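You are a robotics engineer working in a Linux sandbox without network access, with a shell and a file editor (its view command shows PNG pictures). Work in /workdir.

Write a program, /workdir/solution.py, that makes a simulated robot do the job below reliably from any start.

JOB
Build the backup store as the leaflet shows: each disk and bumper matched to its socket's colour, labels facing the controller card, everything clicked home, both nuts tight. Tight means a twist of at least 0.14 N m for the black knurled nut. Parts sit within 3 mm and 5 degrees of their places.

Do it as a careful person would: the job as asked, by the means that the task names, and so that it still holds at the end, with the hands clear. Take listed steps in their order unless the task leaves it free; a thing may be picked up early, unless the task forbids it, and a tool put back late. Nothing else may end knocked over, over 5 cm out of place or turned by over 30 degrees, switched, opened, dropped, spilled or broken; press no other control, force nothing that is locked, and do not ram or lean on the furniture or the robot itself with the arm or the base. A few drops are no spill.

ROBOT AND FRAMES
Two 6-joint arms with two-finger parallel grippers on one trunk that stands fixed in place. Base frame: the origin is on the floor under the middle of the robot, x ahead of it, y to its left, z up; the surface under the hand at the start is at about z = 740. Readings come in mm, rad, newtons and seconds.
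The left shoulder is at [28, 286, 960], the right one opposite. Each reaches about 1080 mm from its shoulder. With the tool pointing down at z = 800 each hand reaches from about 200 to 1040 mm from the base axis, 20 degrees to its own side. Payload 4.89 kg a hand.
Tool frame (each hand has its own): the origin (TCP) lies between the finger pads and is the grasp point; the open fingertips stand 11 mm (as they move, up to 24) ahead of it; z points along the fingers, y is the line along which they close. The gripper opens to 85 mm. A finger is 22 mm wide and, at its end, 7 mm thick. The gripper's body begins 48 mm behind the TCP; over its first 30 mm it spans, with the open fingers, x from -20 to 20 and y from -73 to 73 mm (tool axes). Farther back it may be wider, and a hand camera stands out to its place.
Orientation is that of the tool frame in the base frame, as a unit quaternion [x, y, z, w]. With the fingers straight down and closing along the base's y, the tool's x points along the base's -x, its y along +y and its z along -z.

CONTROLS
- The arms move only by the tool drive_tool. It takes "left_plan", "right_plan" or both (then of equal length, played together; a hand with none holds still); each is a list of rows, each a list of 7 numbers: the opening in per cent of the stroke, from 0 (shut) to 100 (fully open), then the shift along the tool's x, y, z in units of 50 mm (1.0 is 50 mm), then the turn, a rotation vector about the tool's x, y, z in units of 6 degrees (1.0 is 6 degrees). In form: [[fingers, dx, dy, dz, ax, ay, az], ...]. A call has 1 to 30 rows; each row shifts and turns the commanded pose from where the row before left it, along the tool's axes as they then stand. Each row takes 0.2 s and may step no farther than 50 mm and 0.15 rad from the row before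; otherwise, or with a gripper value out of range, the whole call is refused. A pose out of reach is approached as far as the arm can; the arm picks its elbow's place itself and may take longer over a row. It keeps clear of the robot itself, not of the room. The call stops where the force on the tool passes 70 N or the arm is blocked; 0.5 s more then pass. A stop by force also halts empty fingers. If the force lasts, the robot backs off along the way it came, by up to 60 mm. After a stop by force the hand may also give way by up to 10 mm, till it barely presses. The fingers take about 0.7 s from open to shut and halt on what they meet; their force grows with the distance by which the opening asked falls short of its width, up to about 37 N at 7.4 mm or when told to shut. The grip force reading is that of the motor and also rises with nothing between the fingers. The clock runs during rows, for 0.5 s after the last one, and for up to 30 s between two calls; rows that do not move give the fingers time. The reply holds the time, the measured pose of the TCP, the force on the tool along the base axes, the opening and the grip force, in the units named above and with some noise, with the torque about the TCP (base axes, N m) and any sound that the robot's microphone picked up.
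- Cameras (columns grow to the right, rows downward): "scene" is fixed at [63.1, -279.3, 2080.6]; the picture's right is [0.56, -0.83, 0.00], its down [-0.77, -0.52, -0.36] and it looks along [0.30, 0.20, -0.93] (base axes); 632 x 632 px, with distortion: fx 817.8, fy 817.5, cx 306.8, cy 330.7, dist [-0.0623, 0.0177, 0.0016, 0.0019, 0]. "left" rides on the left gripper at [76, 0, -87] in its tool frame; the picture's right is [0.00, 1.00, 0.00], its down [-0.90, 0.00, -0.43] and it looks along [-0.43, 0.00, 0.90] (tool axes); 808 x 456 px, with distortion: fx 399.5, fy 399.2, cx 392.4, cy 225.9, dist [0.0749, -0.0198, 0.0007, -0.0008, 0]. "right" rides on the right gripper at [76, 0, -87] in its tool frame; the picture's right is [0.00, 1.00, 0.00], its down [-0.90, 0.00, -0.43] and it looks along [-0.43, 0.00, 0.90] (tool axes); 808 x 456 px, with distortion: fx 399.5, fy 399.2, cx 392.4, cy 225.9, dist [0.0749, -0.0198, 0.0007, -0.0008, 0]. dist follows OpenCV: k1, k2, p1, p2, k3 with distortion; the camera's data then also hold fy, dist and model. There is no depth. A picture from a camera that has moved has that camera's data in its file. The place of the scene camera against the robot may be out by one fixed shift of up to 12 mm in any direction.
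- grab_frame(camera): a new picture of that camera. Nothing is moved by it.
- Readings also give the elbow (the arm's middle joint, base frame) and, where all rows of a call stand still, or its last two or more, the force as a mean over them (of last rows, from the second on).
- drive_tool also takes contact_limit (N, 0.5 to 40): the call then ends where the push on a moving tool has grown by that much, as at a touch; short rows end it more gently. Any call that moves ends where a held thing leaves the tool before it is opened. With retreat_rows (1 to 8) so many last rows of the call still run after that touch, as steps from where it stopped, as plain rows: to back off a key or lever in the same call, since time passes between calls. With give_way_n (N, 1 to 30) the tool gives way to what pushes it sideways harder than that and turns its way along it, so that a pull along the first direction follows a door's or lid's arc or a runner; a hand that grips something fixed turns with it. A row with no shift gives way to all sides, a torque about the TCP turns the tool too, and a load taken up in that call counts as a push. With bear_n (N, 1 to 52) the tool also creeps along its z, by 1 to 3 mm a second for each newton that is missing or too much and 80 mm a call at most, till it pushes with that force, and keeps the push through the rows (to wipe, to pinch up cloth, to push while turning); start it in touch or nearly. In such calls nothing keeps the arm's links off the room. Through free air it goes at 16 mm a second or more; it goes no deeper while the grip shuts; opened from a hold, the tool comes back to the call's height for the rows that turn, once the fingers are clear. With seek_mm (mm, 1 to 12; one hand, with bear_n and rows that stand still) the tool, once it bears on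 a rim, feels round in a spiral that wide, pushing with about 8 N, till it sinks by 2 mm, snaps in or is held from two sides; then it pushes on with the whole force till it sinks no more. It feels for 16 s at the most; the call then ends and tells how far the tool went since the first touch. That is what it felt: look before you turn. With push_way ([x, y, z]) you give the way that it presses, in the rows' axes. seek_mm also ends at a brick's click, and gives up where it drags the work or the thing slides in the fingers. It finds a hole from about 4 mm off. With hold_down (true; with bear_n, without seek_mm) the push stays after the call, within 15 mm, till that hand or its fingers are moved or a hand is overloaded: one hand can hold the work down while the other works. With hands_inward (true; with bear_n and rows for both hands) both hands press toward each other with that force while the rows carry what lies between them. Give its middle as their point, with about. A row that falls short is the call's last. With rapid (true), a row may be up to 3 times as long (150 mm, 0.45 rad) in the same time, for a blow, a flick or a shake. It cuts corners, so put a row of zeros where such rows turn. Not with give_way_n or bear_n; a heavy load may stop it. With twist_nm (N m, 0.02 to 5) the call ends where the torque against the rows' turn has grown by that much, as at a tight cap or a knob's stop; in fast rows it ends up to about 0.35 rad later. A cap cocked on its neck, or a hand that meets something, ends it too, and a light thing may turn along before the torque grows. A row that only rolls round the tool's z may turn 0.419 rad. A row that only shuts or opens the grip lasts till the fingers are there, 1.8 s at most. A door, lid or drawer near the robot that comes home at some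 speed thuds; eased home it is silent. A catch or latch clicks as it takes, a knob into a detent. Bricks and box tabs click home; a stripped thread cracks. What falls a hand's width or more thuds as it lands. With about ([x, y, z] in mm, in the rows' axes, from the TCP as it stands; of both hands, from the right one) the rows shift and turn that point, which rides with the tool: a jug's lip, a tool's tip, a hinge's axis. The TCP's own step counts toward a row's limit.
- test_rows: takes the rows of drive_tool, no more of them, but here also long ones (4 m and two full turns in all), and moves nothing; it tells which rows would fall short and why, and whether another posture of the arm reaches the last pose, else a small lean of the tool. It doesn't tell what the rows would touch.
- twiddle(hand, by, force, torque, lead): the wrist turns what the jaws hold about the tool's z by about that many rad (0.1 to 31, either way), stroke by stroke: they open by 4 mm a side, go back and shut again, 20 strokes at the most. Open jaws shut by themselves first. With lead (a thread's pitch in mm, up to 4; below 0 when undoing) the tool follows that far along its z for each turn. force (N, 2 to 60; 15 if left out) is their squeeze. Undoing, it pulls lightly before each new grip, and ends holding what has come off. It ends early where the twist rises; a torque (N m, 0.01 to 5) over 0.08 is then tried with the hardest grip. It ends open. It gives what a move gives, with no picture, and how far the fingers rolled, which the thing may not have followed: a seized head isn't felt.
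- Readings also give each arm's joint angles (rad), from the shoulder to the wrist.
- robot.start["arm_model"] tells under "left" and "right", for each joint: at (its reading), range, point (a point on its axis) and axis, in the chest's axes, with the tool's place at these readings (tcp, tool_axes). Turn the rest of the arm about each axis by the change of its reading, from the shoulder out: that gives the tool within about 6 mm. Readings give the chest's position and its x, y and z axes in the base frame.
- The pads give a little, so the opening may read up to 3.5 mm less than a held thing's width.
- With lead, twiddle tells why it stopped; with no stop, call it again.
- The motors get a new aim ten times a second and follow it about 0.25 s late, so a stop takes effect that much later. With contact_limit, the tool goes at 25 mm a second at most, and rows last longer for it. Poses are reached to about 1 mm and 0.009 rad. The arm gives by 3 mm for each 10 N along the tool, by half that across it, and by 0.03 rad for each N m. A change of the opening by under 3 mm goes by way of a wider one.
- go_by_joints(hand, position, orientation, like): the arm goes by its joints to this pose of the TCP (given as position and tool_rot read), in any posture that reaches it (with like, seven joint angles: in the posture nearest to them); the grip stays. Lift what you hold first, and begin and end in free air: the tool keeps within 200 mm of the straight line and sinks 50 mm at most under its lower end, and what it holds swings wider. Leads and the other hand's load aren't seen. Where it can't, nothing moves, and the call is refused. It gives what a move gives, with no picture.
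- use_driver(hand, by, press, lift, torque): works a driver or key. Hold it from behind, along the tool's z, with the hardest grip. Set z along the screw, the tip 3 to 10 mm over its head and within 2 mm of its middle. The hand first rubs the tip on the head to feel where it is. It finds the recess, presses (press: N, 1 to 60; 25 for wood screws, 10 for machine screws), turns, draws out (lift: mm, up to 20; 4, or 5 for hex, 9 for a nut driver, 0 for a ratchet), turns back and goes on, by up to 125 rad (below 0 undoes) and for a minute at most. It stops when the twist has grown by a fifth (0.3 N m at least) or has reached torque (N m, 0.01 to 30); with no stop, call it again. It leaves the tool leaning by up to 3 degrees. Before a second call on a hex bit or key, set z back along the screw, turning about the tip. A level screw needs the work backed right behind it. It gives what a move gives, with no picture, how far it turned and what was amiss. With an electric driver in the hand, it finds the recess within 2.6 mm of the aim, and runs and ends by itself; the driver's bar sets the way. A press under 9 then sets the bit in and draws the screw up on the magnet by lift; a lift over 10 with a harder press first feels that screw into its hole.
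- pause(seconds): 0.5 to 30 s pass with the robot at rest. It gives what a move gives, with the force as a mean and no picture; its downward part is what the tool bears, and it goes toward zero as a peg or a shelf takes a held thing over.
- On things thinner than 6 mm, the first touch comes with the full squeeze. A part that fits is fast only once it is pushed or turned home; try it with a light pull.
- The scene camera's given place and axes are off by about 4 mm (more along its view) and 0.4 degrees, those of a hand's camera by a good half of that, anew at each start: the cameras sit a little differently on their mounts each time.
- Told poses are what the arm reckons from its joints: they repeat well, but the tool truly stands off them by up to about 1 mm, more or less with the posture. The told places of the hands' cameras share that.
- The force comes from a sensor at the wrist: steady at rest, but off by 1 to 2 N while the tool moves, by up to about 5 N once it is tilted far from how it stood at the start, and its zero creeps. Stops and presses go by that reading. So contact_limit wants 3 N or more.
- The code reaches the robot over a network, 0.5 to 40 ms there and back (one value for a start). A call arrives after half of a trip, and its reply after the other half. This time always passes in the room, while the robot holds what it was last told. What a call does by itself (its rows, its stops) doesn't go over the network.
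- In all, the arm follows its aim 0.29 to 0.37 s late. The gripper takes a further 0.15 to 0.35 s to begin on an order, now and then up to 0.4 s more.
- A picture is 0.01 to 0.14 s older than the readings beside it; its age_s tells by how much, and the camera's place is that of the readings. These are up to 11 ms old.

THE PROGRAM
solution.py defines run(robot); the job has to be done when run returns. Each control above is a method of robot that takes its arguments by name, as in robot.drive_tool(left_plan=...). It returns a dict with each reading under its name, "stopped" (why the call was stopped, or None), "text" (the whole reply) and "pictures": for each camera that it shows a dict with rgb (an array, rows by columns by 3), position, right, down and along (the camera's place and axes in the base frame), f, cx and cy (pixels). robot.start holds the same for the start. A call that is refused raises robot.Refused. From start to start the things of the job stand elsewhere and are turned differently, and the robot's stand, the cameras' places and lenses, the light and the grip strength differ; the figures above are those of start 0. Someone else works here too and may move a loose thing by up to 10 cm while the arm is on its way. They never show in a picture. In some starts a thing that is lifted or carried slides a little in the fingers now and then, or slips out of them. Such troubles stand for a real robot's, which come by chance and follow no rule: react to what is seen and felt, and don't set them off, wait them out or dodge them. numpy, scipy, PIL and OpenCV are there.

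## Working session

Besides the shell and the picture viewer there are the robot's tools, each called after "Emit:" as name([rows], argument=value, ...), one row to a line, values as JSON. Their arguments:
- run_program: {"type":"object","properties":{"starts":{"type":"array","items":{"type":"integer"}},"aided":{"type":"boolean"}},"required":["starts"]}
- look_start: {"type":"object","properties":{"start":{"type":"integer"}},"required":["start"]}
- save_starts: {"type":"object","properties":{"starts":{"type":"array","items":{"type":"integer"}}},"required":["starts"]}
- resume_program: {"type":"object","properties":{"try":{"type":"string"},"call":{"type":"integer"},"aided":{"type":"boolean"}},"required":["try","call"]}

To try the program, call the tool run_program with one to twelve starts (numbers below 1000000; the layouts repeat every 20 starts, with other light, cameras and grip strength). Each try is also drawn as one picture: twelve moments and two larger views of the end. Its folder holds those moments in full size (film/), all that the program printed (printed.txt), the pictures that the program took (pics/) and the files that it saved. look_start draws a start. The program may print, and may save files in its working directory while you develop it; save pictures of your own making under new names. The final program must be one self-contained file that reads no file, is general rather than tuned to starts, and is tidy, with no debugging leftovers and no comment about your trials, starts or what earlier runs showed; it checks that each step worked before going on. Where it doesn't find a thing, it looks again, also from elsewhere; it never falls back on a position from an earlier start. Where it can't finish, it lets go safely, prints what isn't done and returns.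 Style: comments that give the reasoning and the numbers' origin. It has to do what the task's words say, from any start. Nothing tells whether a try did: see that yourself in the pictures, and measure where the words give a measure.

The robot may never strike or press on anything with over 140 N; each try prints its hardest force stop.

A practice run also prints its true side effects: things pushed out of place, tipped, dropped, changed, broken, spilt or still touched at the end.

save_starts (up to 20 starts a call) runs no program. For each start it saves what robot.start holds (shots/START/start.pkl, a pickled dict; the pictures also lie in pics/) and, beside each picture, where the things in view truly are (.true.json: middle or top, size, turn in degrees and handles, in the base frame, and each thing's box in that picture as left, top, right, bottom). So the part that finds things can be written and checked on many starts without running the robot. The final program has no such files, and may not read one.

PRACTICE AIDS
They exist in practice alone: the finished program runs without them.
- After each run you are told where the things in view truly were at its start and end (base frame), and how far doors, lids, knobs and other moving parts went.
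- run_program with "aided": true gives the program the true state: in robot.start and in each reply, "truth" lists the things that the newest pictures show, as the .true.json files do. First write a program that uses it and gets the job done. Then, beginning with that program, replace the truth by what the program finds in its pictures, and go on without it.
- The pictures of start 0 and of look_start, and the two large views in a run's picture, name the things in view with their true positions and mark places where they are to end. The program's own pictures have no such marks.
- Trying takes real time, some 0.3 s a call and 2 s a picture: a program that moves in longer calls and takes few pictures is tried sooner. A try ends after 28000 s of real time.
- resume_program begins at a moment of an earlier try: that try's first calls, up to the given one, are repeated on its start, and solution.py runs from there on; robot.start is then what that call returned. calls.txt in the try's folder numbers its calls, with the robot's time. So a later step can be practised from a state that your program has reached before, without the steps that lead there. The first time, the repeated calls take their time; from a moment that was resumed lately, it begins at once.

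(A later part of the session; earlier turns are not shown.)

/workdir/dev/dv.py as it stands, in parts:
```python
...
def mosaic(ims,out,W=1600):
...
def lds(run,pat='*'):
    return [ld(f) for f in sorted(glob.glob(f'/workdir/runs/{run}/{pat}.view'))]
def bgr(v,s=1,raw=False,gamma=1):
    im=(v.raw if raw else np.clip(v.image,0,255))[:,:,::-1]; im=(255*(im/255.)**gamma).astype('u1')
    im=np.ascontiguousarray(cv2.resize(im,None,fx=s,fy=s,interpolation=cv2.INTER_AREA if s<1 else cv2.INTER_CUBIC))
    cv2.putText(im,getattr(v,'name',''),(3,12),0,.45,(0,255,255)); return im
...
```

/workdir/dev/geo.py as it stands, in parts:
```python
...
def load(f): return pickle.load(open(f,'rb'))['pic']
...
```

```bash
cd /workdir; cat src/d_parts.py src/f_hand.py
```

```text
# ------------------------------------------------------------------ the parts
# Sizes are measured in the hand cameras' pictures. Each part's origin is the middle of its foot, and its x points
# the way the base's x does once it is seated: from the fan toward the card.

PLATE = 12.                                     # the base plate's thickness
POST_X, POST_SHOULDER, POST_TOP = 114., 132., 147.
WALL_Y, FAN_X, FILTER_X, CARD_X = 37.4, -78., -98., 80.
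SOCKET_X = dict(red=-42., green=-14., blue=14., yellow=42.)


def fence(x0, x1, y0, y1, height, outer):
    """A piece of a black guide on the base, 3 mm thick; its top slopes in, leaving 1 mm along the outer side."""
    rim = dict(x0=(x0, x0 + 1, y0, y1), x1=(x1 - 1, x1, y0, y1), y0=(x0, x1, y0, y0 + 1), y1=(x0, x1, y1 - 1, y1))
    return [('black', x0, x1, y0, y1, PLATE, PLATE + height - 1.5),
            ('black', *rim[outer], PLATE + height - 1.5, PLATE + height)]


def bracket(x, width):
    """The U-shaped guide at one side of the fan or the filter."""
    x0, x1 = x - width / 2 - 3.4, x + width / 2 + 3.4
    return (fence(x0, x0 + 3, 28.5, 38.4, 12.6, 'x0') + fence(x1 - 3, x1, 28.5, 38.4, 12.6, 'x1')
            + fence(x0, x1, 35.4, 38.4, 12.6, 'y1'))


BASE = Shape(
    [block('white', 247.4, 107.4, 0, PLATE), block('mat', 92, 34, PLATE, 13.3)]
    + mirrored(fence(-62.3, 62.3, 28.1, 31.1, 5.3, 'y0') + fence(-62.3, 62.3, 43.7, 46.7, 5.3, 'y1')
               + bracket(FAN_X, 15) + bracket(FILTER_X, 6), y=True)
    + mirrored(fence(59.3, 62.3, 28.1, 46.7, 5.3, 'x1') + fence(52.4, 55.4, 15.5, 25.4, 4.6, 'x1')
               + fence(45.5, 55.4, 22.4, 25.4, 4.6, 'y1'), x=True, y=True),
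    rods=[('steel', x, 0, *size) for x in (-POST_X, POST_X)
          for size in ((4.9, PLATE, POST_SHOULDER), (2.4, POST_SHOULDER, POST_TOP))],
    blunt=[block('unknown', 8, 63, PLATE, 21, CARD_X), block('unknown', 248.4, 108.4, 0, 1)]
    + mirrored([('unknown', 118, 124.2, 48, 54.2, 0, PLATE + .2)], x=True, y=True))

BACKPLANE = Shape([block('board', 104, 44, 0, 1.6)] + [block(c, 9, 42, 1.6, 8.6, x) for c, x in SOCKET_X.items()])

WALL = Shape([block('slate', 118, 12, 0, 8), block('slate', 116, 3, 8, 59.5), block('slate', 116, 1, 59.5, 62)]
             + [block('slate', 4, 11, 8, 58.5, x + side * 7.35) for x in SOCKET_X.values() for side in (-1, 1)])

FAN = Shape([block('black', 15, 70, 0, 70)], blunt=[block('unknown', 15.2, 62, 4, 66)])

FILTER = Shape([block('white', 6, 70, 0, 70), block('white', 5, 24, 70, 88)],
               blunt=[block('mat', 6.2, 58, 6, 64)])

CARD = Shape([block('olive', .8, 56, 0, 80, -.4), block('maroon', .8, 56, 0, 80, .4)]
             + [block('paper', 6, 14, 60, 78, 3.8, y) for y in (-14, 14)], blunt=[block('unknown', 6, 30, 20, 50, 3.8)])


def disk_shape(colour):
    return Shape([block('silver', 9.5, 70, 0, 100), block(colour, 9.6, 62, 72, 89), block('board', .1, 60, 0, 40, -4.75)],
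                 blunt=[block('unknown', .1, 59, 20, 67, 4.75)])


def bumper_shape(colour):
    return Shape([block(colour, 15, 76, 0, 14)])


BAR = Shape([block('white', 248, 44, 0, 4), block('black', 90, 11, 18, 26)]
            + [block('black', 11, 11, 4, 18, x) for x in (-39.5, 39.5)],
            blunt=mirrored([('unknown', 118, 124.2, 16, 22.2, 0, 4.2)], x=True, y=True),
            rods=[('black', x, 0, 3, 4, 4.05) for x in (-POST_X, POST_X)])

NUT = Shape(rods=[('black', 0, 0, 11, 0, 15)], spacing=2.)


# ------------------------------------------------------------------ the arms

STROKE = 85.                                    # mm between the pads at 100 per cent
DOWN = pose(turn=(0, 180, 0))                   # fingers down, closing along y, the camera toward the robot
MOUNT = pose((76, 0, -87), (0, -25.5, 0)) @ spin(90)        # the camera in the tool's frame, as drawn
ROW_MM, ROW_DEG = 45., 8.                       # a row may step 50 mm and 0.15 rad
WRIST_LIMIT = 168.                              # the last joint turns 175 degrees either way


class Trouble(Exception):
    """A step did not work; the text says how."""


def heading(tool):
    """The tool's turn about the vertical, 0 with the camera toward the robot."""
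    return np.degrees(np.arctan2(-tool[0, 1], tool[1, 1]))


class Hand:
    """One arm: its latest readings, its moves and its camera."""

    def __init__(self, robot, name):
        self.robot, self.name = robot, name
        self.side = 1 if name == 'left' else -1
        self.shoulder = np.array(robot.start['arm_model'][name]['point'][0][:2], float)
        self.mount = MOUNT
        self.aim = STROKE
        self.sounds = []
        self.note(robot.start)
        self.goal = self.tool.copy()

    def note(self, reply):
        self.reply, self.stopped = reply, reply['stopped']
        self.tool = np.eye(4)
        self.tool[:3, :3] = Rotation.from_quat(reply[self.name + '_tool_rot']).as_matrix()
        self.tool[:3, 3] = reply[self.name + '_position']
        self.force = np.array(reply.get(self.name + '_mean force', reply[self.name + '_force']), float)
        self.opening = reply[self.name + '_grip_width']
        self.squeeze = reply[self.name + '_finger_force']
        self.joints = np.degrees(reply[self.name + '_joint angles'])

    @property
    def position(self):
        return self.tool[:3, 3].copy()

    def pan(self, tool):
        """The shoulder's angle for this pose: the arm's plane passes 134 mm beside the wrist (arm_model)."""
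        x, y = tool[:2, 3] - 242. * tool[:2, 2] - self.shoulder
        return np.degrees(np.arctan2(-self.side * y, x) - np.arcsin(min(1., 134. / np.hypot(x, y))))

    def wrist(self, tool):
        """The last joint's angle for this pose."""
        return wrap(self.pan(tool) + self.side * heading(tool))

    def path(self, start, end, speed):
        """Poses from start to end, a row apart, easing in and out and turning the way the wrist allows."""
        yaws = [self.side * (self.wrist(T) - self.pan(T)) for T in (start, end)]
        leans = [spin(-yaw) @ T for yaw, T in zip(yaws, (start, end))]
        lean = turn_of(inv(leans[0]) @ leans[1])
        rows = max(norm(end[:3, 3] - start[:3, 3]) / speed, (abs(yaws[1] - yaws[0]) + norm(lean)) / ROW_DEG)
        steps = np.ones(max(int(np.ceil(rows)), 1))
        if len(steps) > 1:
            steps = np.r_[.5, steps[1:], .5]
        poses = []
        for s in np.cumsum(steps) / steps.sum():
            T = spin(yaws[0] + s * (yaws[1] - yaws[0])) @ leans[0] @ pose(turn=s * lean)
            T[:3, 3] = start[:3, 3] + s * (end[:3, 3] - start[:3, 3])
            poses.append(T)
        return poses

    def drive(self, poses, **options):
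        """Run through these poses, a row each. False if the robot stopped short.

        Rows count from the commanded pose, kept here as goal: the measured one strays from it by the joints' play."""
        for k in range(0, len(poses), 30):
            rows, start = [], self.goal
            for T in poses[k:k + 30]:
                step, self.goal = inv(self.goal) @ T, T
                rows.append([float(v) for v in (100 * self.aim / STROKE, *step[:3, 3] / 50, *turn_of(step) / 6)])
            self.note(self.robot.drive_tool(**{self.name + '_plan': rows}, **options))
            if self.stopped and 'as far along as the tool got' in self.stopped:
                way = unit(self.goal[:3, 3] - start[:3, 3])
                self.goal = shift(*(way * (way @ (self.position - self.goal[:3, 3])))) @ self.goal
            elif self.stopped:
                self.goal = self.tool.copy()
            if self.stopped:
                return False
        return True

    def move(self, *targets, speed=ROW_MM, rest=1, **options):
        """Go straight from target to target; still rows let the lagging arm round no corner and come to rest."""
        poses = [self.goal]
        for T in targets:
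            poses += self.path(poses[-1], T, speed) + [T] * rest
        return self.drive(poses[1:], **options)

    def grip(self, opening):
        self.aim = float(np.clip(opening, 0, STROKE))
        self.drive([self.goal])

    def look(self):
        view = View(self.robot.grab_frame(camera=self.name)['pictures'][self.name], self.name, None, self.opening)
        # The camera's axes are told to more digits than the tool's; its place is taken from the tool's.
        self.tool[:3, :3] = view.told[:3, :3] @ MOUNT[:3, :3].T
        view.tool = self.tool.copy()
        view.camera = view.tool @ self.mount
        return view


def viewpoint(target, distance, yaw=0., lean=25.5):
    """The tool's pose that has the camera this far from the target, its axis leaning this much from the vertical."""
    tool = spin(yaw) @ pose(turn=(0, 25.5 - lean, 0)) @ DOWN
    camera = tool @ MOUNT
    return shift(*(np.asarray(target, float) - distance * camera[:3, 2] - camera[:3, 3])) @ tool
```

```bash
cd /workdir; cat dev/dv.py dev/rec.py dev/mk.sh; cat dev/e7.py
```

```text
import sys,os,pickle,glob,json
import numpy as np, cv2
np.set_printoptions(precision=2,suppress=True,linewidth=170)
for f in sorted(glob.glob('/workdir/src/[a-e]*.py')): exec(compile(open(f).read(),f,'exec'))
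def loadview(f):
    d=pickle.load(open(f,'rb')); p=d['pic']; s=d['state']
    h=min(('left','right'),key=lambda h:abs(norm(np.array(s[h+'_position'])-p['position'])-115))
    T=np.eye(4); T[:3,:3]=Rotation.from_quat(s[h+'_tool_rot']).as_matrix(); T[:3,3]=s[h+'_position']
    v=View(p,h,T,s[h+'_grip_width']); v.name=os.path.basename(f)[:-4]; v.state=s
    return v
def draw(o,s=3,crop=True,T=None):
    v=o.view; im=cv2.resize((255*(np.clip(v.image,0,255)/255.)**.75).astype('u1')[:,:,::-1],None,fx=s,fy=s,interpolation=cv2.INTER_CUBIC)
    at=o.at if T is None else v.project(apply(T,o.points))
    for a,f,w,n in zip(at,o.found,o.weight,o.across):
        r=abs((a-f)@n)
        c=(0,255,0) if w>0 and r<.5 else (0,255,255) if w>0 and r<1 else (0,0,255) if w>0 else (255,0,255)
        cv2.circle(im,tuple(int(round(16*q)) for q in (a+.5)*s-.5),20,c,-1,cv2.LINE_AA,4)
    if crop and len(at):
        lo=np.maximum(at.min(0)-15,0)*s; hi=(at.max(0)+15)*s
        im=im[int(lo[1]):int(hi[1]),int(lo[0]):int(hi[0])]
    im=np.ascontiguousarray(im)
    cv2.putText(im,getattr(v,'name',''),(3,12),0,.45,(0,255,255))
    return im
def mosaic(ims,out,W=1600):
    rows=[];cur=[];w=0
    for i in ims:
        if i.shape[1]>W: i=cv2.resize(i,None,fx=W/i.shape[1],fy=W/i.shape[1],interpolation=cv2.INTER_AREA)[:,:W]
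        if w+i.shape[1]>W: rows.append(cur);cur=[];w=0
        cur.append(i);w+=i.shape[1]
    rows.append(cur); o=[]
    for r in rows:
        h=max(i.shape[0] for i in r); m=np.zeros((h,W,3),'u1'); x=0
        for i in r: m[:i.shape[0],x:x+i.shape[1]]=i; x+=i.shape[1]
        o.append(m)
    cv2.imwrite(out,np.vstack(o))
def pv(v,T,axes,off,ra,rb,s=6,grid=10,gamma=.7):
    """plane view in object frame T; axes e.g. (0,1); off = coordinate of the third axis"""
    a=np.arange(ra[0],ra[1],1/s); b=np.arange(rb[1],rb[0],-1/s); aa,bb=np.meshgrid(a,b)
    P=np.full(aa.shape+(3,),float(off)); P[...,axes[0]]=aa; P[...,axes[1]]=bb
    uv=v.project(apply(T,P)).astype('f4')
    im=cv2.remap(np.clip(v.image,0,255).astype('u1')[:,:,::-1].copy(),uv,None,cv2.INTER_CUBIC)
    im=(255*(im/255.)**gamma).astype('u1'); ov=im.copy()
    for t in range(int(np.ceil(ra[0]/grid))*grid,int(ra[1])+1,grid):
        c=int(round((t-ra[0])*s)); cv2.line(ov,(c,0),(c,im.shape[0]),(0,0,255),1)
        for i in (im,ov): cv2.putText(i,str(t),(c+1,10),0,.35,(0,255,255))
    for t in range(int(np.ceil(rb[0]/grid))*grid,int(rb[1])+1,grid):
        c=int(round((rb[1]-t)*s)); cv2.line(ov,(0,c),(im.shape[1],c),(0,0,255),1)
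        for i in (im,ov): cv2.putText(i,str(t),(1,c-1),0,.35,(0,255,255))
    return cv2.addWeighted(im,.7,ov,.3,0)
def dimfit(views,make,P,T0s,sigT,sigP=2.,cams=None,reaches=(4,2,1.5,1.5),others=(),perview=(.3,.3,.3,.03,.03,.03),fixed=(),bias=True,quiet=False):
    """fit named dimensions P (dict) + object poses T0s (list; all of the same shape) + per-view camera noise (+ per-hand camera fix when cams is a dict)"""
    names=list(P); p0=np.array([P[n] for n in names],float)
    nP=len(names); nT=len(T0s); hands=sorted(cams) if cams is not None else []
    sig=np.r_[[0 if n in fixed else sigP for n in names],np.tile(sigT,nT),np.tile([3,3,3,.5,.5,.5],len(hands)),.5 if bias else 0,np.tile(perview,len(views))]
    x=np.zeros(len(sig)); iT=nP; iH=iT+6*nT; iB=iH+6*len(hands); iV=iB+1
    cam0=[v.camera if cams is None else v.told for v in views]
    def cam(x,k):
        c=cam0[k]
        if cams is not None:
            j=iH+6*hands.index(views[k].hand); c=c@pose(x[j:j+3],x[j+3:j+6])
        j=iV+6*k; return c@pose(x[j:j+3],x[j+3:j+6])
    Tof=lambda x,i:nudged(T0s[i],x[iT+6*i:iT+6*i+6],T0s[i][:3,3])
    mk=lambda x:make(dict(zip(names,p0+x[:nP])))
    for reach in reaches:
        S=mk(x); dB=[]
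        for k in range(nP):
            y=x.copy(); y[k]+=.01; dB.append((mk(y).blocks-S.blocks)/.01)
        dB=np.array(dB).reshape(nP,len(S.blocks),2,3); items=[]
        for k,v in enumerate(views):
            v.camera=cam(x,k)
            for i in range(nT):
                o=Outline(v,S,Tof(x,i),list(others)+[(S,Tof(x,j)) for j in range(nT) if j!=i],reach).match(reach)
                if not len(o.points): continue
                t=(o.points[:,None]-S.blocks[None,:,0])/np.maximum(S.blocks[:,1]-S.blocks[:,0],1e-6)
                ins=np.all((t>-1e-6)&(t<1+1e-6),2); on=((abs(t)<1e-6)|(abs(t-1)<1e-6)).sum(2)*1.
                rr=np.hypot(t[...,0]-.5,t[...,1]-.5); on[:,len(S.boxes):]=np.where(abs(rr-.5)<1e-6,3,0)[:,len(S.boxes):]
                b=(ins*on).argmax(1); t=t[np.arange(len(b)),b]
                D=dB[:,b,0]*(1-t)+dB[:,b,1]*t
                items.append((k,i,o,D,np.sign(o.change.sum(1))))
        xl=x.copy()
        def res(x,it):
            k,i,o,D,sg=it; pts=o.points+np.tensordot(x[:nP]-xl[:nP],D,1)
            return np.sum((o.view.pixels(apply(inv(cam(x,k))@Tof(x,i),pts))-o.found)*o.across,1)+sg*x[iB]
        for cut in (max(2.5,reach),max(1.5,reach/2),max(1,reach/3)):
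            H=np.zeros((len(x),len(x))); g=np.zeros(len(x)); allr=[]
            for it in items:
                k,i,o=it[:3]; idx=list(range(nP))+list(range(iT+6*i,iT+6*i+6))+[iB]+list(range(iV+6*k,iV+6*k+6))
                if cams is not None: j=iH+6*hands.index(views[k].hand); idx+=list(range(j,j+6))
                idx=[j for j in idx if sig[j]>0]
                r=res(x,it); J=[]
                for j in idx:
                    y=x.copy(); y[j]+=1e-3; J.append((res(y,it)-r)/1e-3)
                J=np.array(J).T; w=o.weight*np.maximum(1-(r/cut)**2,0)**2/.5**2
                H[np.ix_(idx,idx)]+=J.T@(w[:,None]*J); g[idx]+=J.T@(w*r); allr.append(r[o.weight>0])
            fr=np.flatnonzero(sig>0); Hf=H[np.ix_(fr,fr)]+np.diag(sig[fr]**-2.)
            x[fr]-=np.linalg.solve(Hf,g[fr]+x[fr]/sig[fr]**2)
    sd=np.zeros(len(x)); sd[fr]=np.sqrt(np.diag(np.linalg.inv(Hf))); r=np.concatenate(allr)
    if not quiet:
        print('rms %.2f inl %.2f n %d bias %.2f'%(r[abs(r)<1].std(),np.mean(abs(r)<1),len(r),x[iB]))
        print('  '.join('%s=%.2f(%.2f)'%(n,p0[k]+x[k],sd[k]) for k,n in enumerate(names)))
        for i in range(nT): print('pose',Tof(x,i)[:3,3],turn_of(Tof(x,i)))
    for j,h in enumerate(hands): cams[h]=pose(x[iH+6*j:iH+6*j+3],x[iH+6*j+3:iH+6*j+6]); print(h,x[iH+6*j:iH+6*j+6])
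    for k,v in enumerate(views): v.camera=cam(x,k)
    return mk(x),[Tof(x,i) for i in range(nT)],x[iV:].reshape(-1,6)
MOUNT_=np.eye(4); MOUNT_[:3,:3]=np.array([[0,1,0],[-.90259,0,-.43051],[-.43051,0,.90259]]).T; MOUNT_[:3,3]=[76,0,-87]
def toolmode(v):
    v.tool[:3,:3]=v.told[:3,:3]@MOUNT_[:3,:3].T; v.told=v.tool@MOUNT_; v.camera=v.told; return v
def shotview(i,h):
    s=pickle.load(open(f'/workdir/shots/{i}/start.pkl','rb'))
    T=np.eye(4); T[:3,:3]=Rotation.from_quat(s[h+'_tool_rot']).as_matrix(); T[:3,3]=s[h+'_position']
    v=View(s['pictures'][h],h,T,s[h+'_grip_width']); v.name=f'{i}{h}'; return toolmode(v)
FIX0={'left':pose([-.3,1.9,-1.9],[-.14,0,-.2]),'right':pose([-.1,-1.,1.3],[-.3,-.1,.2])}
def lv(n,run='runs/003_start0/'):
    v=loadview(run+n+'.pkl'); v.camera=v.told@FIX0[v.hand]; return v
def ld(f):
    d=pickle.load(open(f,'rb')); t=d['told']
    v=View(dict(rgb=d['rgb'],position=t[:3,3],right=t[:3,0],down=t[:3,1],along=t[:3,2],f=d['focal'][0],fy=d['focal'][1],cx=d['centre'][0],cy=d['centre'][1],dist=d['dist']),d['hand'],d['tool'],d['opening'])
    v.camera=d['camera']; v.name=os.path.basename(f)[:-5]; v.extra=d; return v
def lds(run,pat='*'):
    return [ld(f) for f in sorted(glob.glob(f'/workdir/runs/{run}/{pat}.view'))]
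def bgr(v,s=1,raw=False,gamma=1):
    im=(v.raw if raw else np.clip(v.image,0,255))[:,:,::-1]; im=(255*(im/255.)**gamma).astype('u1')
    im=np.ascontiguousarray(cv2.resize(im,None,fx=s,fy=s,interpolation=cv2.INTER_AREA if s<1 else cv2.INTER_CUBIC))
    cv2.putText(im,getattr(v,'name',''),(3,12),0,.45,(0,255,255)); return im
def wire(v,S,T,s=2,pad=25,gamma=.6,box=None,others=()):
    """all visible edge points of a shape drawn small over an enlarged picture"""
    eye=v.camera[:3,3]; pts,_=S.edges(apply(inv(T),eye)); w=apply(T,pts); at=v.project(w)
    d=cast([(S,T)]+list(others)+gripper_bodies(v),eye,unit(w-eye))[0]; at=at[(d>norm(w-eye)-1)&v.inside(at)]
    im=bgr(v,s,gamma=gamma)
    for a in at: cv2.circle(im,tuple(int(round(16*q)) for q in (a+.5)*s-.5),14,(0,255,255),-1,cv2.LINE_AA,4)
    lo,hi=(np.maximum(at.min(0)-pad,0),at.max(0)+pad) if box is None else np.reshape(box,(2,2))
    im=np.ascontiguousarray(im[int(lo[1]*s):int(hi[1]*s),int(lo[0]*s):int(hi[0]*s)]); cv2.putText(im,v.name,(3,12),0,.45,(0,0,255)); return im
def shape_of(name):
    n=name.split('_')[2]
    if 'disk' in n: return disk_shape(n.split('-')[0])
    if 'bumper' in n: return bumper_shape(n.split('-')[0])
    return globals()[n.upper()]


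# ---- development only: log and save what the hands see
import pickle as _pk, time as _time
np.set_printoptions(precision=2, suppress=True, linewidth=200)
_look, _note = Hand.look, Hand.note
_N = [0]
TAG = ['']
_LOG = open('log.txt', 'w')
def log(*a):
    print(*a, file=_LOG); _LOG.flush()
def _saving_look(self):
    v = _look(self); _N[0] += 1; v.name = '%03d_%s_%s' % (_N[0], self.name[0], TAG[0].replace(' ', '-'))
    _pk.dump(dict(rgb=v.raw, told=v.told, tool=v.tool, camera=v.camera, hand=v.hand, opening=v.opening, focal=v.focal, centre=v.centre, dist=v.dist), open(v.name + '.view', 'wb'))
    return v
Hand.look = _saving_look
def _logging_note(self, reply):
    _note(self, reply)
    extra = [l for l in reply['text'].split('\n') if not l.startswith(('left', 'right', 'chest', 'time'))]
    e = inv(getattr(self, 'goal', self.tool)) @ self.tool
    f = lambda v, n=1: ','.join('%.*f' % (n, q) for q in v)
    log(' %.0f %s %s h%.0f e%s/%s F%s M%s w%.1f q%.0f %s' % (reply['time'], self.name[0], f(self.tool[:3, 3]), heading(self.tool), f(self.tool[:3, :3] @ e[:3, 3]), f(turn_of(e)), f(self.force, 0), f(reply[self.name + '_moment'], 2), self.opening, self.squeeze, ' | '.join(extra).replace("the force on the tool changed by as much as was asked; the commanded pose now lies on the row's line, as far along as the tool got", 'TOUCH')))
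Hand.note = _logging_note
def P(T):
    return '(%s / %s)' % (','.join('%.2f' % q for q in T[:3, 3]), ','.join('%.2f' % q for q in turn_of(T)))
#!/bin/bash
# mk.sh main.py : development build
cd /workdir; cat src/[a-f]*.py dev/rec.py "$@" > solution.py; python3 -m py_compile solution.py

HIGH = 1030.
SEEN = {}
class Spy:
    def __init__(self, robot): self.r = robot; self.start = robot.start; self.take(robot.start)
    def take(self, reply):
        for t in reply.get('truth', []):
            SEEN.setdefault((t['name'], round(t['centre'][0] / 20), round(t['centre'][1] / 20)) if 'wall' in t['name'] or 'nut' in t['name'] else t['name'], t)
        self.last = reply.get('truth', []); return reply
    def grab_frame(self, **k): return self.take(self.r.grab_frame(**k))
    def __getattr__(self, n): return getattr(self.r, n)

def quick_nuts(views):
    out = []
    for v in views:
        xs, ys = np.arange(180, 1000, 1.5), np.arange(-550, 480, 1.5)
        X, Y = np.meshgrid(xs, ys); px = v.project(np.stack([X, Y, 0 * X + 748], -1)); im = v.sample(px)
        ok = v.inside(px, 5) & (px[..., 1] < 275)
        dark = ((im[..., 2] < 105) & (im[..., 2] < 1.3 * im[..., 0]) & (im[..., 0] < 1.4 * im[..., 2]) & ok).astype('u1')
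        n, lab, st, c = cv2.connectedComponentsWithStats(dark)
        for k in range(1, n):
            if 130 < st[k, 4] < 400 and max(st[k, 2:4]) < 27 and st[k, 4] > .62 * st[k, 2] * st[k, 3]:
                f = Fit([v], NUT, shift(xs[0] + 1.5 * c[k, 0], ys[0] + 1.5 * c[k, 1], 740), [2, 2, 0, 0, 0, 0])
                if f.share > .45 and f.count > 20 and all(norm(f.pose[:2, 3] - o[:2, 3]) > 15 for o in out): out.append(f.pose)
    return out

def true_now(h, name, near):
    c = [t for t in h.robot.last if name.split()[0] in t['name'] and name.split()[-1] in t['name']]
    return min(c, key=lambda t: norm(np.array(t['centre']) - near)) if c else None

def check(h, name, shape, held, tag):
    T = h.tool @ held; t = true_now(h, name, apply(T, shape.middle))
    if t: log('  true', tag, (np.array(t['centre']) - apply(T, shape.middle)).round(1), 'dyaw %.0f' % ((t['yaw'] - yaw_of(T) + 90) % 180 - 90), 'tilt', t['tilt'], 'w', h.opening)
    return t

def up(T, z):
    return shift(z=z - T[2, 3]) @ T

def tpose(t):
    return shift(*t['centre'][:2], t['foot_top_z'][0]) @ spin(t['yaw'])

def park(h):
    h.move(up(h.goal, max(h.goal[2, 3], 1100)), shift(400, h.side * 480, 1130) @ DOWN)

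def calib(h, B):
    TAG[0] = 'cal'; vs = []
    c = B[:3, 3] + (0, 0, 5)
    for off, d, yaw, lean in (((0, h.side * 170, 0), 380, 0, 20), ((0, 0, 0), 300, h.side * 70, 25), ((0, -h.side * 60, 0), 300, 0, 15), ((0, 0, 0), 300, -h.side * 70, 25)):
        h.move(viewpoint(c + off, d, yaw, lean)); vs.append(h.look())
    h.base, h.mount, share = calibrate(vs, B, MOUNT)
    log('base', P(h.base), 'mount', P(inv(MOUNT) @ h.mount), share)
    TAG[0] = 'wide'
    for dx in (-90, 110):
        h.move(viewpoint(c + (dx + 60, h.side * 150, 0), 480, 0, 8)); vs.append(h.look())
    return vs

def settle(h, T):
    for k in range(2):
        e = inv(T) @ h.tool
        if norm(e[:2, 3]) < .3 and norm(turn_of(e)) < .2: break
        h.move(T @ inv(h.tool) @ h.goal)

def fetch(h, name, shape, T, grip, width, margin, others=()):
    log('==', name); TAG[0] = name + '_pre'
    h.aim = min(85, width + 2 * margin)
    g = T @ grip
    side = max((g @ spin(90), g @ spin(-90)), key=lambda t: -abs(h.wrist(t)))
    h.move(up(h.goal, max(h.goal[2, 3], HIGH)), up(side, HIGH), shift(z=100) @ side, rest=2)
    v0 = h.look()
    t = true_now(h, name, T[:3, 3])
    if t and norm(tpose(t)[:2, 3] - T[:2, 3]) > 6:
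        log('MOVED', name, P(T), P(tpose(t))); return fetch(h, name, shape, tpose(t), grip, width, margin)
    h.move(shift(z=100) @ g, shift(z=70) @ g, rest=2)
    v = h.look()
    t = true_now(h, name, T[:3, 3])
    if t and norm(tpose(t)[:2, 3] - T[:2, 3]) > 6:
        log('MOVED late', name, P(T), P(tpose(t))); return fetch(h, name, shape, tpose(t), grip, width, margin)
    f = Fit([v0, v], shape, T, [1, 1, .3, .3, .3, 1], others)
    log('fit', P(f.pose), f.count, '%.2f' % f.share, 'vs', P(inv(T) @ f.pose))
    T = shift(*f.pose[:2, 3], T[2, 3]) @ spin(yaw_of(f.pose)); g = T @ grip
    h.move(shift(z=25) @ g); h.move(g, contact_limit=8); settle(h, g)
    h.grip(0)
    TAG[0] = name + '_shut'; h.look()
    held = inv(h.tool) @ T
    held[1, 3] = 0
    check(h, name, shape, held, 'shut')
    h.move(shift(z=20) @ g, speed=10); h.move(up(g, HIGH))
    TAG[0] = name + '_up'; h.look(); check(h, name, shape, held, 'up')
    HELD[_N[0]] = HELD[_N[0] - 1] = held
    return held

HELD = {}
def seat(h, name, shape, held, S, hover, built, width, margin, most=22, let_go=True):
    goal = h.base @ S
    tool = shift(z=hover) @ goal @ inv(held)
    if abs(h.opening - width) < 3: h.move(up(tool, HIGH), rest=1)
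    if abs(h.opening - width) < 3: h.move(shift(z=8) @ tool, rest=1)
    if abs(h.opening - width) > 3:
        log('LOST', name, h.opening); h.aim = 85; h.move(up(h.goal, HIGH)); TAG[0] = name + '_lost'; h.look(); log(true_now(h, name, h.position)); h.robot.grab_frame(camera='scene'); log(true_now(h, name, h.position)); return False
    h.move(tool, contact_limit=6); settle(h, tool)
    TAG[0] = name + '_hover'; v = h.look(); HELD[_N[0]] = held; check(h, name, shape, held, 'hover')
    world = [(s, h.base @ t) for s, t in built]
    f = Fit([v], shape, v.tool @ held, [1, 1, 1, 1, 1, 1], [(BASE, h.base)] + world)
    fb = Fit([v], BASE, h.base, [.7, .7, .4, .1, .1, .2], [(shape, f.pose)] + world, reaches=(3, 1.5))
    log('held', P(inv(held) @ inv(v.tool) @ f.pose), f.count, '%.2f' % f.share, 'base', P(inv(h.base) @ fb.pose), fb.count, '%.2f' % fb.share)
    foot = lambda: (h.tool @ held)[2, 3] - 740
    h.move(shift(z=-hover - 8) @ h.goal, contact_limit=5)
    log('   foot %.1f of %.1f' % (foot(), S[2, 3]))
    if 'snap' not in h.reply['text'] and foot() > S[2, 3] + 4:
        h.drive([h.goal] * 3, bear_n=12, seek_mm=4); h.goal = h.tool.copy(); log('   seek foot %.1f' % foot())
    for k in range(6):
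        if abs(h.force[2]) > most or 'snap' in h.reply['text'] or not let_go: break
        h.drive([shift(z=-2) @ h.goal] * 2)
        log('   foot %.1f' % foot())
    h.drive([shift(z=h.tool[2, 3] - h.goal[2, 3] - 1) @ h.goal] * 2)
    if not let_go: return True
    h.grip(width + 2 * margin)
    h.move(shift(z=60) @ h.goal, rest=2)
    TAG[0] = name + '_done'; v = h.look()
    f = Fit([v], shape, goal, [1, 1, 2, 1, 1, 1], [(BASE, h.base)] + world)
    log('seated', P(inv(h.base) @ f.pose), f.count, '%.2f' % f.share, [(t['centre'], t['foot_top_z'], t['tilt']) for t in h.robot.last if name.split()[0] in t['name'] and name.split()[-1] in t['name']])
    built.append((shape, S))
    _pk.dump(HELD, open('held.pk', 'wb'))

def run(robot):
    try: work(robot)
    except Exception:
        import traceback; log(traceback.format_exc())
    _pk.dump(HELD, open('held.pk', 'wb'))

def work(robot):
    robot = Spy(robot); robot.grab_frame(camera='scene')
    L, R = Hand(robot, 'left'), Hand(robot, 'right')
    named = lambda n: [tpose(t) for t in SEEN.values() if n in t['name']]
    B = named('store base')[0]; built = []; walls = named('wall')
    park(L); vs = calib(R, B); park(R); vs += calib(L, B)
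    _pk.dump((L.base, L.mount, R.base, R.mount), open('cal.pk', 'wb'))
    nuts = quick_nuts(vs); log('nuts', [P(n) for n in nuts])
    G = lambda z, yaw=0, x=0: shift(x, 0, z) @ spin(yaw) @ DOWN
    held = fetch(L, 'backplane', BACKPLANE, named('backplane')[0], G(2.6 + fingertip(37), 90), 37, 5)
    seat(L, 'backplane', BACKPLANE, held, shift(0, 0, 14), 10, built, 37, 4)
    for T, y in zip(walls, (WALL_Y, -WALL_Y)):
        held = fetch(L, 'wall', WALL, T, G(62 - 24 + fingertip(11), 0), 11, 8)
        seat(L, 'wall', WALL, held, shift(0, y, 12), 10, built, 11, 6)
    park(L)
    held = fetch(R, 'fan', FAN, named('fan')[0], G(70 - 17 + fingertip(70), 180), 70, 7)
    seat(R, 'fan', FAN, held, shift(FAN_X, 0, 12), 17, built, 70, 6)
    held = fetch(R, 'filter', FILTER, named('filter')[0], G(74 + fingertip(24), 180, 5), 24, 7)
    seat(R, 'filter', FILTER, held, shift(FILTER_X, 0, 12), 17, built, 24, 6)
    held = fetch(R, 'card', CARD, named('card')[0] @ shift(-3), G(80 - 18 + fingertip(56), 0), 56, 7)
    seat(R, 'card', CARD, held, shift(CARD_X, 0, 12), 12, built, 56, 6)
    park(R)
    for c in ('yellow', 'blue', 'green', 'red'):
        D = disk_shape(c)
        held = fetch(L, c + ' disk', D, named(c + ' banded')[0], G(100 - 18 + fingertip(70), 0), 70, 7)
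        seat(L, c + ' disk', D, held, shift(SOCKET_X[c], 0, 23), 56, built, 70, 6)
    park(L)
    for c in ('yellow', 'blue', 'green', 'red'):
        D = bumper_shape(c); T = named(c + ' bumper')[0]; g = G(3 + fingertip(76), 0)
        T = min((T, T @ spin(180)), key=lambda t: abs(R.wrist(t @ g)))
        held = fetch(R, c + ' bumper', D, T, g, 76, 7)
        seat(R, c + ' bumper', D, held, shift(SOCKET_X[c], 0, 117), 12, built, 76, 6)
    park(R)
    held = fetch(L, 'bar', BAR, named('top bar')[0], G(8 + fingertip(11), 0), 11, 8)
    seat(L, 'bar', BAR, held, shift(0, 0, 131.5), 21, built, 11, 8)
    park(L)
    for T, x in zip(nuts, (-POST_X, POST_X)):
        T = shift(*T[:2, 3], 740) @ spin(-90)
        held = fetch(R, 'nut', NUT, T, G(3 + fingertip(22), 90), 22, 8)
        if not seat(R, 'nut', NUT, held, shift(x, 0, 144), 9, built, 22, 8, let_go=False): continue
        for k in range(3):
            R.note(robot.twiddle(hand='right', by=31, force=15, torque=.2, lead=.8)); R.goal = R.tool.copy()
            log('   twiddle foot %.1f' % ((R.tool @ held)[2, 3] - 740))
            if R.stopped: break
        R.aim = 40; R.move(shift(z=60) @ R.goal); TAG[0] = 'nut_done'; R.look()
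    park(R)
    _pk.dump(HELD, open('held.pk', 'wb'))
```

```bash
cd /workdir; ls runs/005_start1 runs/008_start2 | head -150 | tr '\n' ' '; echo; ls start0/pics shots/0 | tr '\n' ' '
```

```text
runs/005_start1: 001_l_wide.view 002_r_wide.view 003_l_side.view 004_l_side.view 005_l_cal.view 006_l_cal.view 007_l_cal.view 008_r_side.view 009_r_side.view 010_r_cal.view 011_r_cal.view 012_r_cal.view calls.txt film film.png pics printed.txt solution.py truth.pk  runs/008_start2: 001_r_cal.view 002_r_cal.view 003_r_cal.view 004_r_cal.view 005_r_wide.view 006_r_wide.view 007_l_cal.view 008_l_cal.view 009_l_cal.view 010_l_cal.view 011_l_wide.view 012_l_wide.view 013_l_backplane_pre.view 014_l_backplane_pre.view 015_l_backplane_shut.view 016_l_backplane_up.view 017_l_backplane_hover.view 018_l_backplane_done.view 019_l_wall_pre.view 020_l_wall_pre.view 021_l_wall_shut.view 022_l_wall_up.view 023_l_wall_hover.view 024_l_wall_done.view 025_l_wall_pre.view 026_l_wall_pre.view 027_l_wall_shut.view 028_l_wall_up.view 029_l_wall_hover.view 030_l_wall_done.view 031_r_fan_pre.view 032_r_fan_pre.view 033_r_fan_shut.view 034_r_fan_up.view 035_r_fan_hover.view 036_r_fan_done.view 037_r_filter_pre.view 038_r_filter_pre.view 039_r_filter_shut.view 040_r_filter_up.view 041_r_filter_hover.view 042_r_filter_done.view 043_r_card_pre.view 044_r_card_pre.view 045_r_card_shut.view 046_r_card_up.view 047_r_card_hover.view 048_r_card_done.view 049_l_yellow-disk_pre.view 050_l_yellow-disk_pre.view 051_l_yellow-disk_shut.view 052_l_yellow-disk_up.view 053_l_yellow-disk_hover.view 054_l_yellow-disk_done.view 055_l_blue-disk_pre.view 056_l_blue-disk_pre.view 057_l_blue-disk_shut.view 058_l_blue-disk_up.view 059_l_blue-disk_hover.view 060_l_blue-disk_done.view 061_l_green-disk_pre.view 062_l_green-disk_pre.view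 063_l_green-disk_shut.view 064_l_green-disk_up.view 065_l_green-disk_hover.view 066_l_green-disk_done.view 067_l_red-disk_pre.view 068_l_red-disk_pre.view 069_l_red-disk_shut.view 070_l_red-disk_up.view 071_l_red-disk_hover.view 072_l_red-disk_done.view 073_r_yellow-bumper_pre.view 074_r_yellow-bumper_pre.view 075_r_yellow-bumper_shut.view 076_r_yellow-bumper_up.view 077_r_yellow-bumper_hover.view 078_r_yellow-bumper_done.view 079_r_blue-bumper_pre.view 080_r_blue-bumper_pre.view 081_r_blue-bumper_shut.view 082_r_blue-bumper_up.view 083_r_blue-bumper_hover.view 084_r_blue-bumper_done.view 085_r_green-bumper_pre.view 086_r_green-bumper_pre.view 087_r_green-bumper_shut.view 088_r_green-bumper_up.view 089_r_green-bumper_hover.view 090_r_green-bumper_done.view 091_r_red-bumper_pre.view 092_r_red-bumper_pre.view 093_r_red-bumper_shut.view 094_r_red-bumper_up.view 095_r_red-bumper_hover.view 096_r_red-bumper_done.view 097_l_bar_pre.view 098_l_bar_pre.view 099_l_bar_shut.view 100_l_bar_up.view 101_l_bar_hover.view 102_l_bar_done.view 103_r_nut_pre.view 104_r_nut_pre.view 105_r_nut_shut.view 106_r_nut_up.view 107_r_nut_hover.view 108_r_nut_done.view 109_r_nut_pre.view 110_r_nut_pre.view 111_r_nut_shut.view 112_r_nut_up.view 113_r_nut_hover.view 114_r_nut_done.view cal.pk calls.txt film film.png held.pk log.txt pics printed.txt solution.py 
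shots/0: pics start.pkl  start0/pics: 000_left.json 000_left.png 000_right.json 000_right.png 000_scene.json 000_scene.png 
```

```bash
cd /workdir; cat dev/show.py; python3 - <<'E'
exec(open('dev/dv.py').read())
vs=lds('008_start2','*wide*')+lds('008_start2','00[17]*')
mosaic([bgr(v,1) for v in vs],'v/a.png',1616)
E
python3 - <<'E'
import pickle
t=pickle.load(open('/workdir/runs/005_start1/truth.pk','rb'))
print(type(t)); 
x=t if isinstance(t,list) else list(t.values())
print(len(x)); print(x[0] if not isinstance(x[0],list) else x[0][:2])
E
```

```text
# show.py run scale pattern...
exec(open('/workdir/dev/dv.py').read())
run,s=sys.argv[1],float(sys.argv[2]); ims=[]
for p in sys.argv[3:]:
    ims+=[bgr(v,s,gamma=.8) for v in lds(run,p)]
mosaic(ims,'/workdir/v/a.png',1620)
<class 'list'>
32
{'name': 'drive store base', 'centre': [453.0, -116.0, 814.0], 'size': [248.0, 108.0, 147.0], 'yaw': -92.0, 'tilt': 0, 'foot_top_z': [740.0, 887.0]}
```

View /workdir/v/a.png

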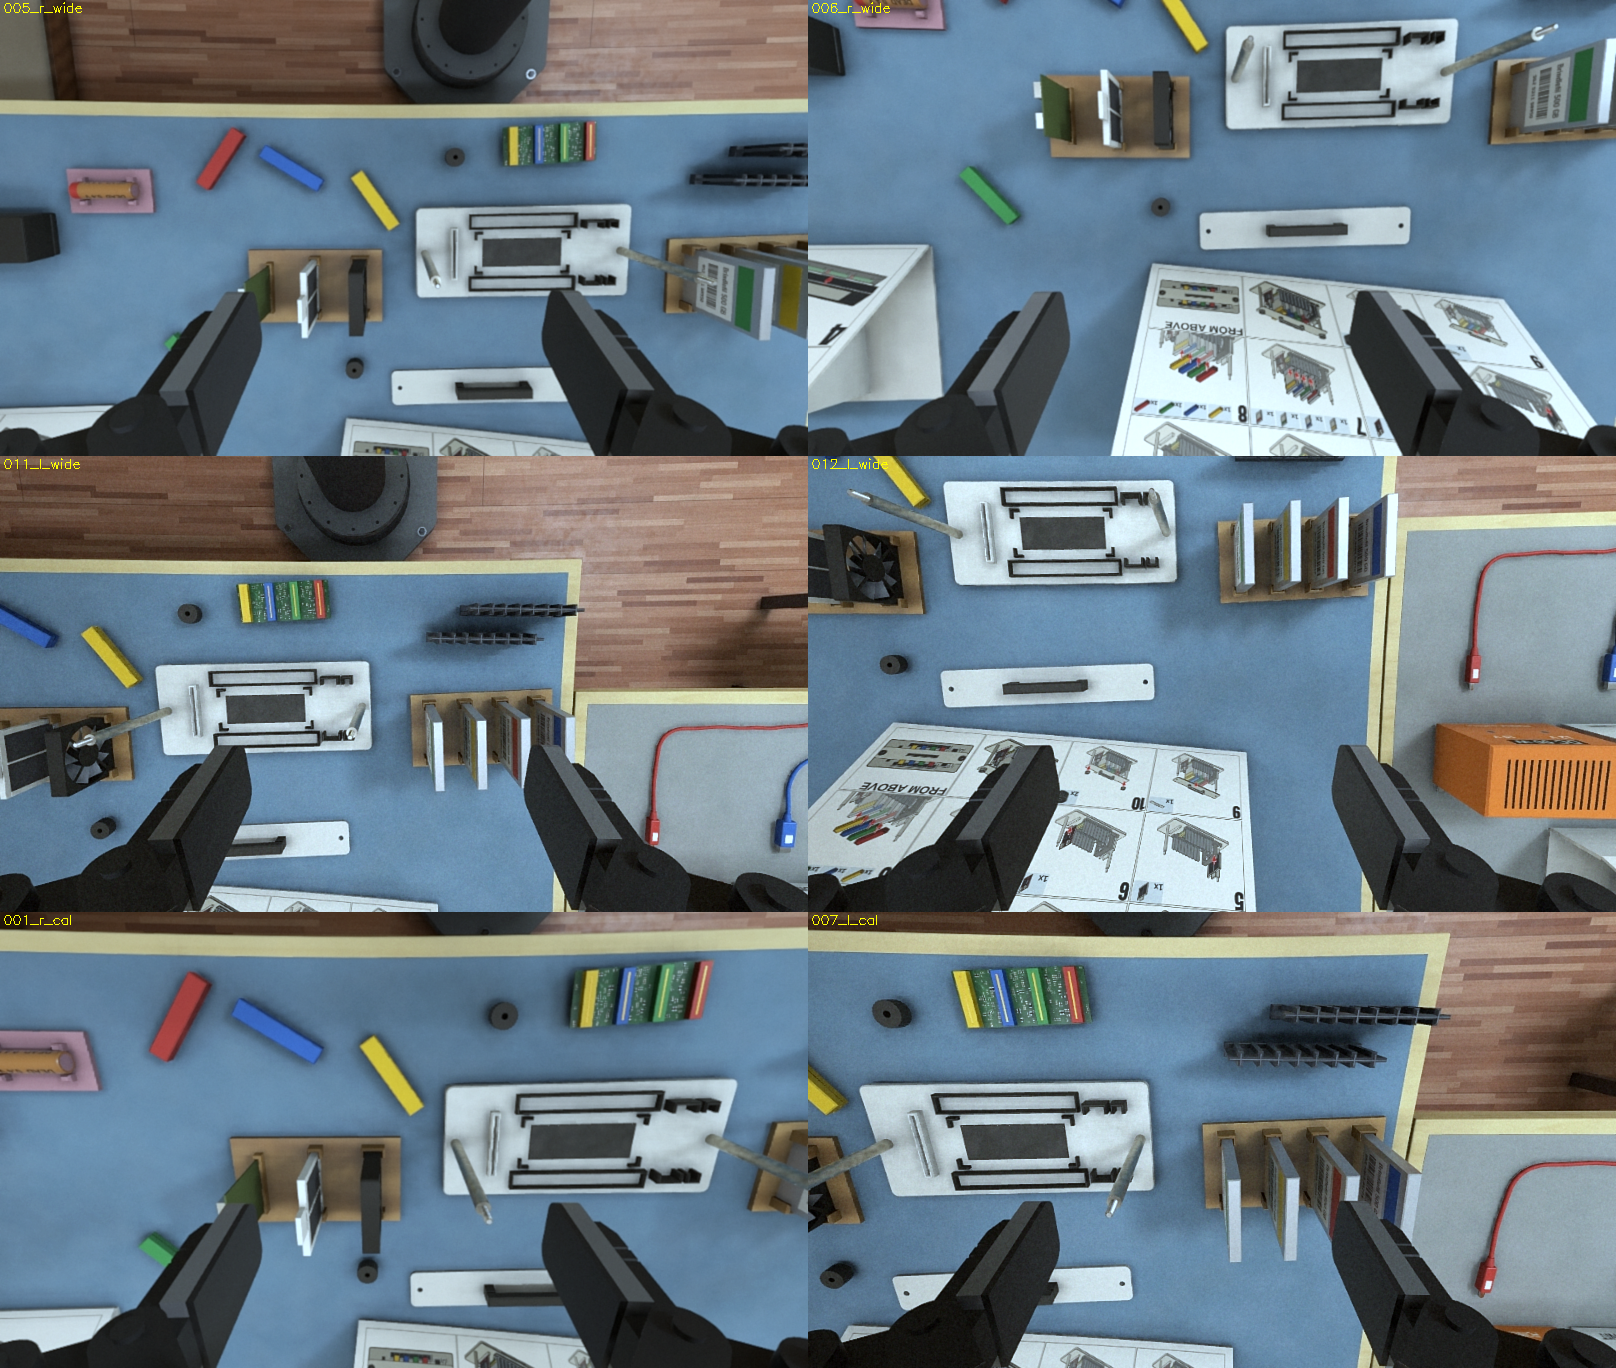

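```bash
cd /workdir; python3 - <<'E'
exec(open('dev/dv.py').read())
for run in ('008_start2','008_start7'):
  for h in 'lr':
    g=[]
    for v in lds(run,'*_%s_*'%h)[::3]:
        m=v.raw>60; g.append([np.median((v.image/np.maximum(v.raw,1))[...,k][m[...,k]]) for k in range(3)])
    g=np.array(g); print(run,h,g[:,1].round(2),'\n  r/g',(g[:,0]/g[:,1]).round(2)[:12])
vs=lds('008_start2','03[127]*')+lds('008_start2','04[34]*')+lds('008_start2','050*')
mosaic([bgr(v,1,gamma=.7) for v in vs],'v/a.png',1616)
E
```

```text
008_start2 l [1.09 1.05 0.98 1.14 1.04 0.97 1.   0.97 1.03 1.   1.01 0.98 1.07 1.02 1.01 0.98 1.21 1.07] 
  r/g [0.85 0.85 0.85 0.85 0.85 0.85 0.85 0.85 0.85 0.85 0.85 0.85]
008_start2 r [1.02 1.17 1.08 1.16 1.14 1.22 1.03 1.08 1.09 1.05 1.03 1.06 1.18 1.29 1.09 1.05 1.21 0.94 1.24 1.05] 
  r/g [0.87 0.87 0.87 0.87 0.87 0.87 0.87 0.87 0.87 0.87 0.87 0.87]
008_start7 l [1.29 1.27 1.19 1.36 1.27 1.25 1.29 1.21 1.23 1.15 1.26 1.24 1.27 1.18 1.25 1.15 1.35 1.23] 
  r/g [0.85 0.85 0.85 0.85 0.86 0.86 0.86 0.85 0.85 0.85 0.85 0.85]
008_start7 r [1.09 1.12 1.23 1.23 1.14 1.19 1.18 1.04 1.19 1.23 1.24 1.12 1.32 1.23 1.21 1.55 1.24 1.13 1.09 1.21 1.19] 
  r/g [0.87 0.87 0.87 0.87 0.87 0.87 0.87 0.87 0.87 0.87 0.87 0.87]
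```

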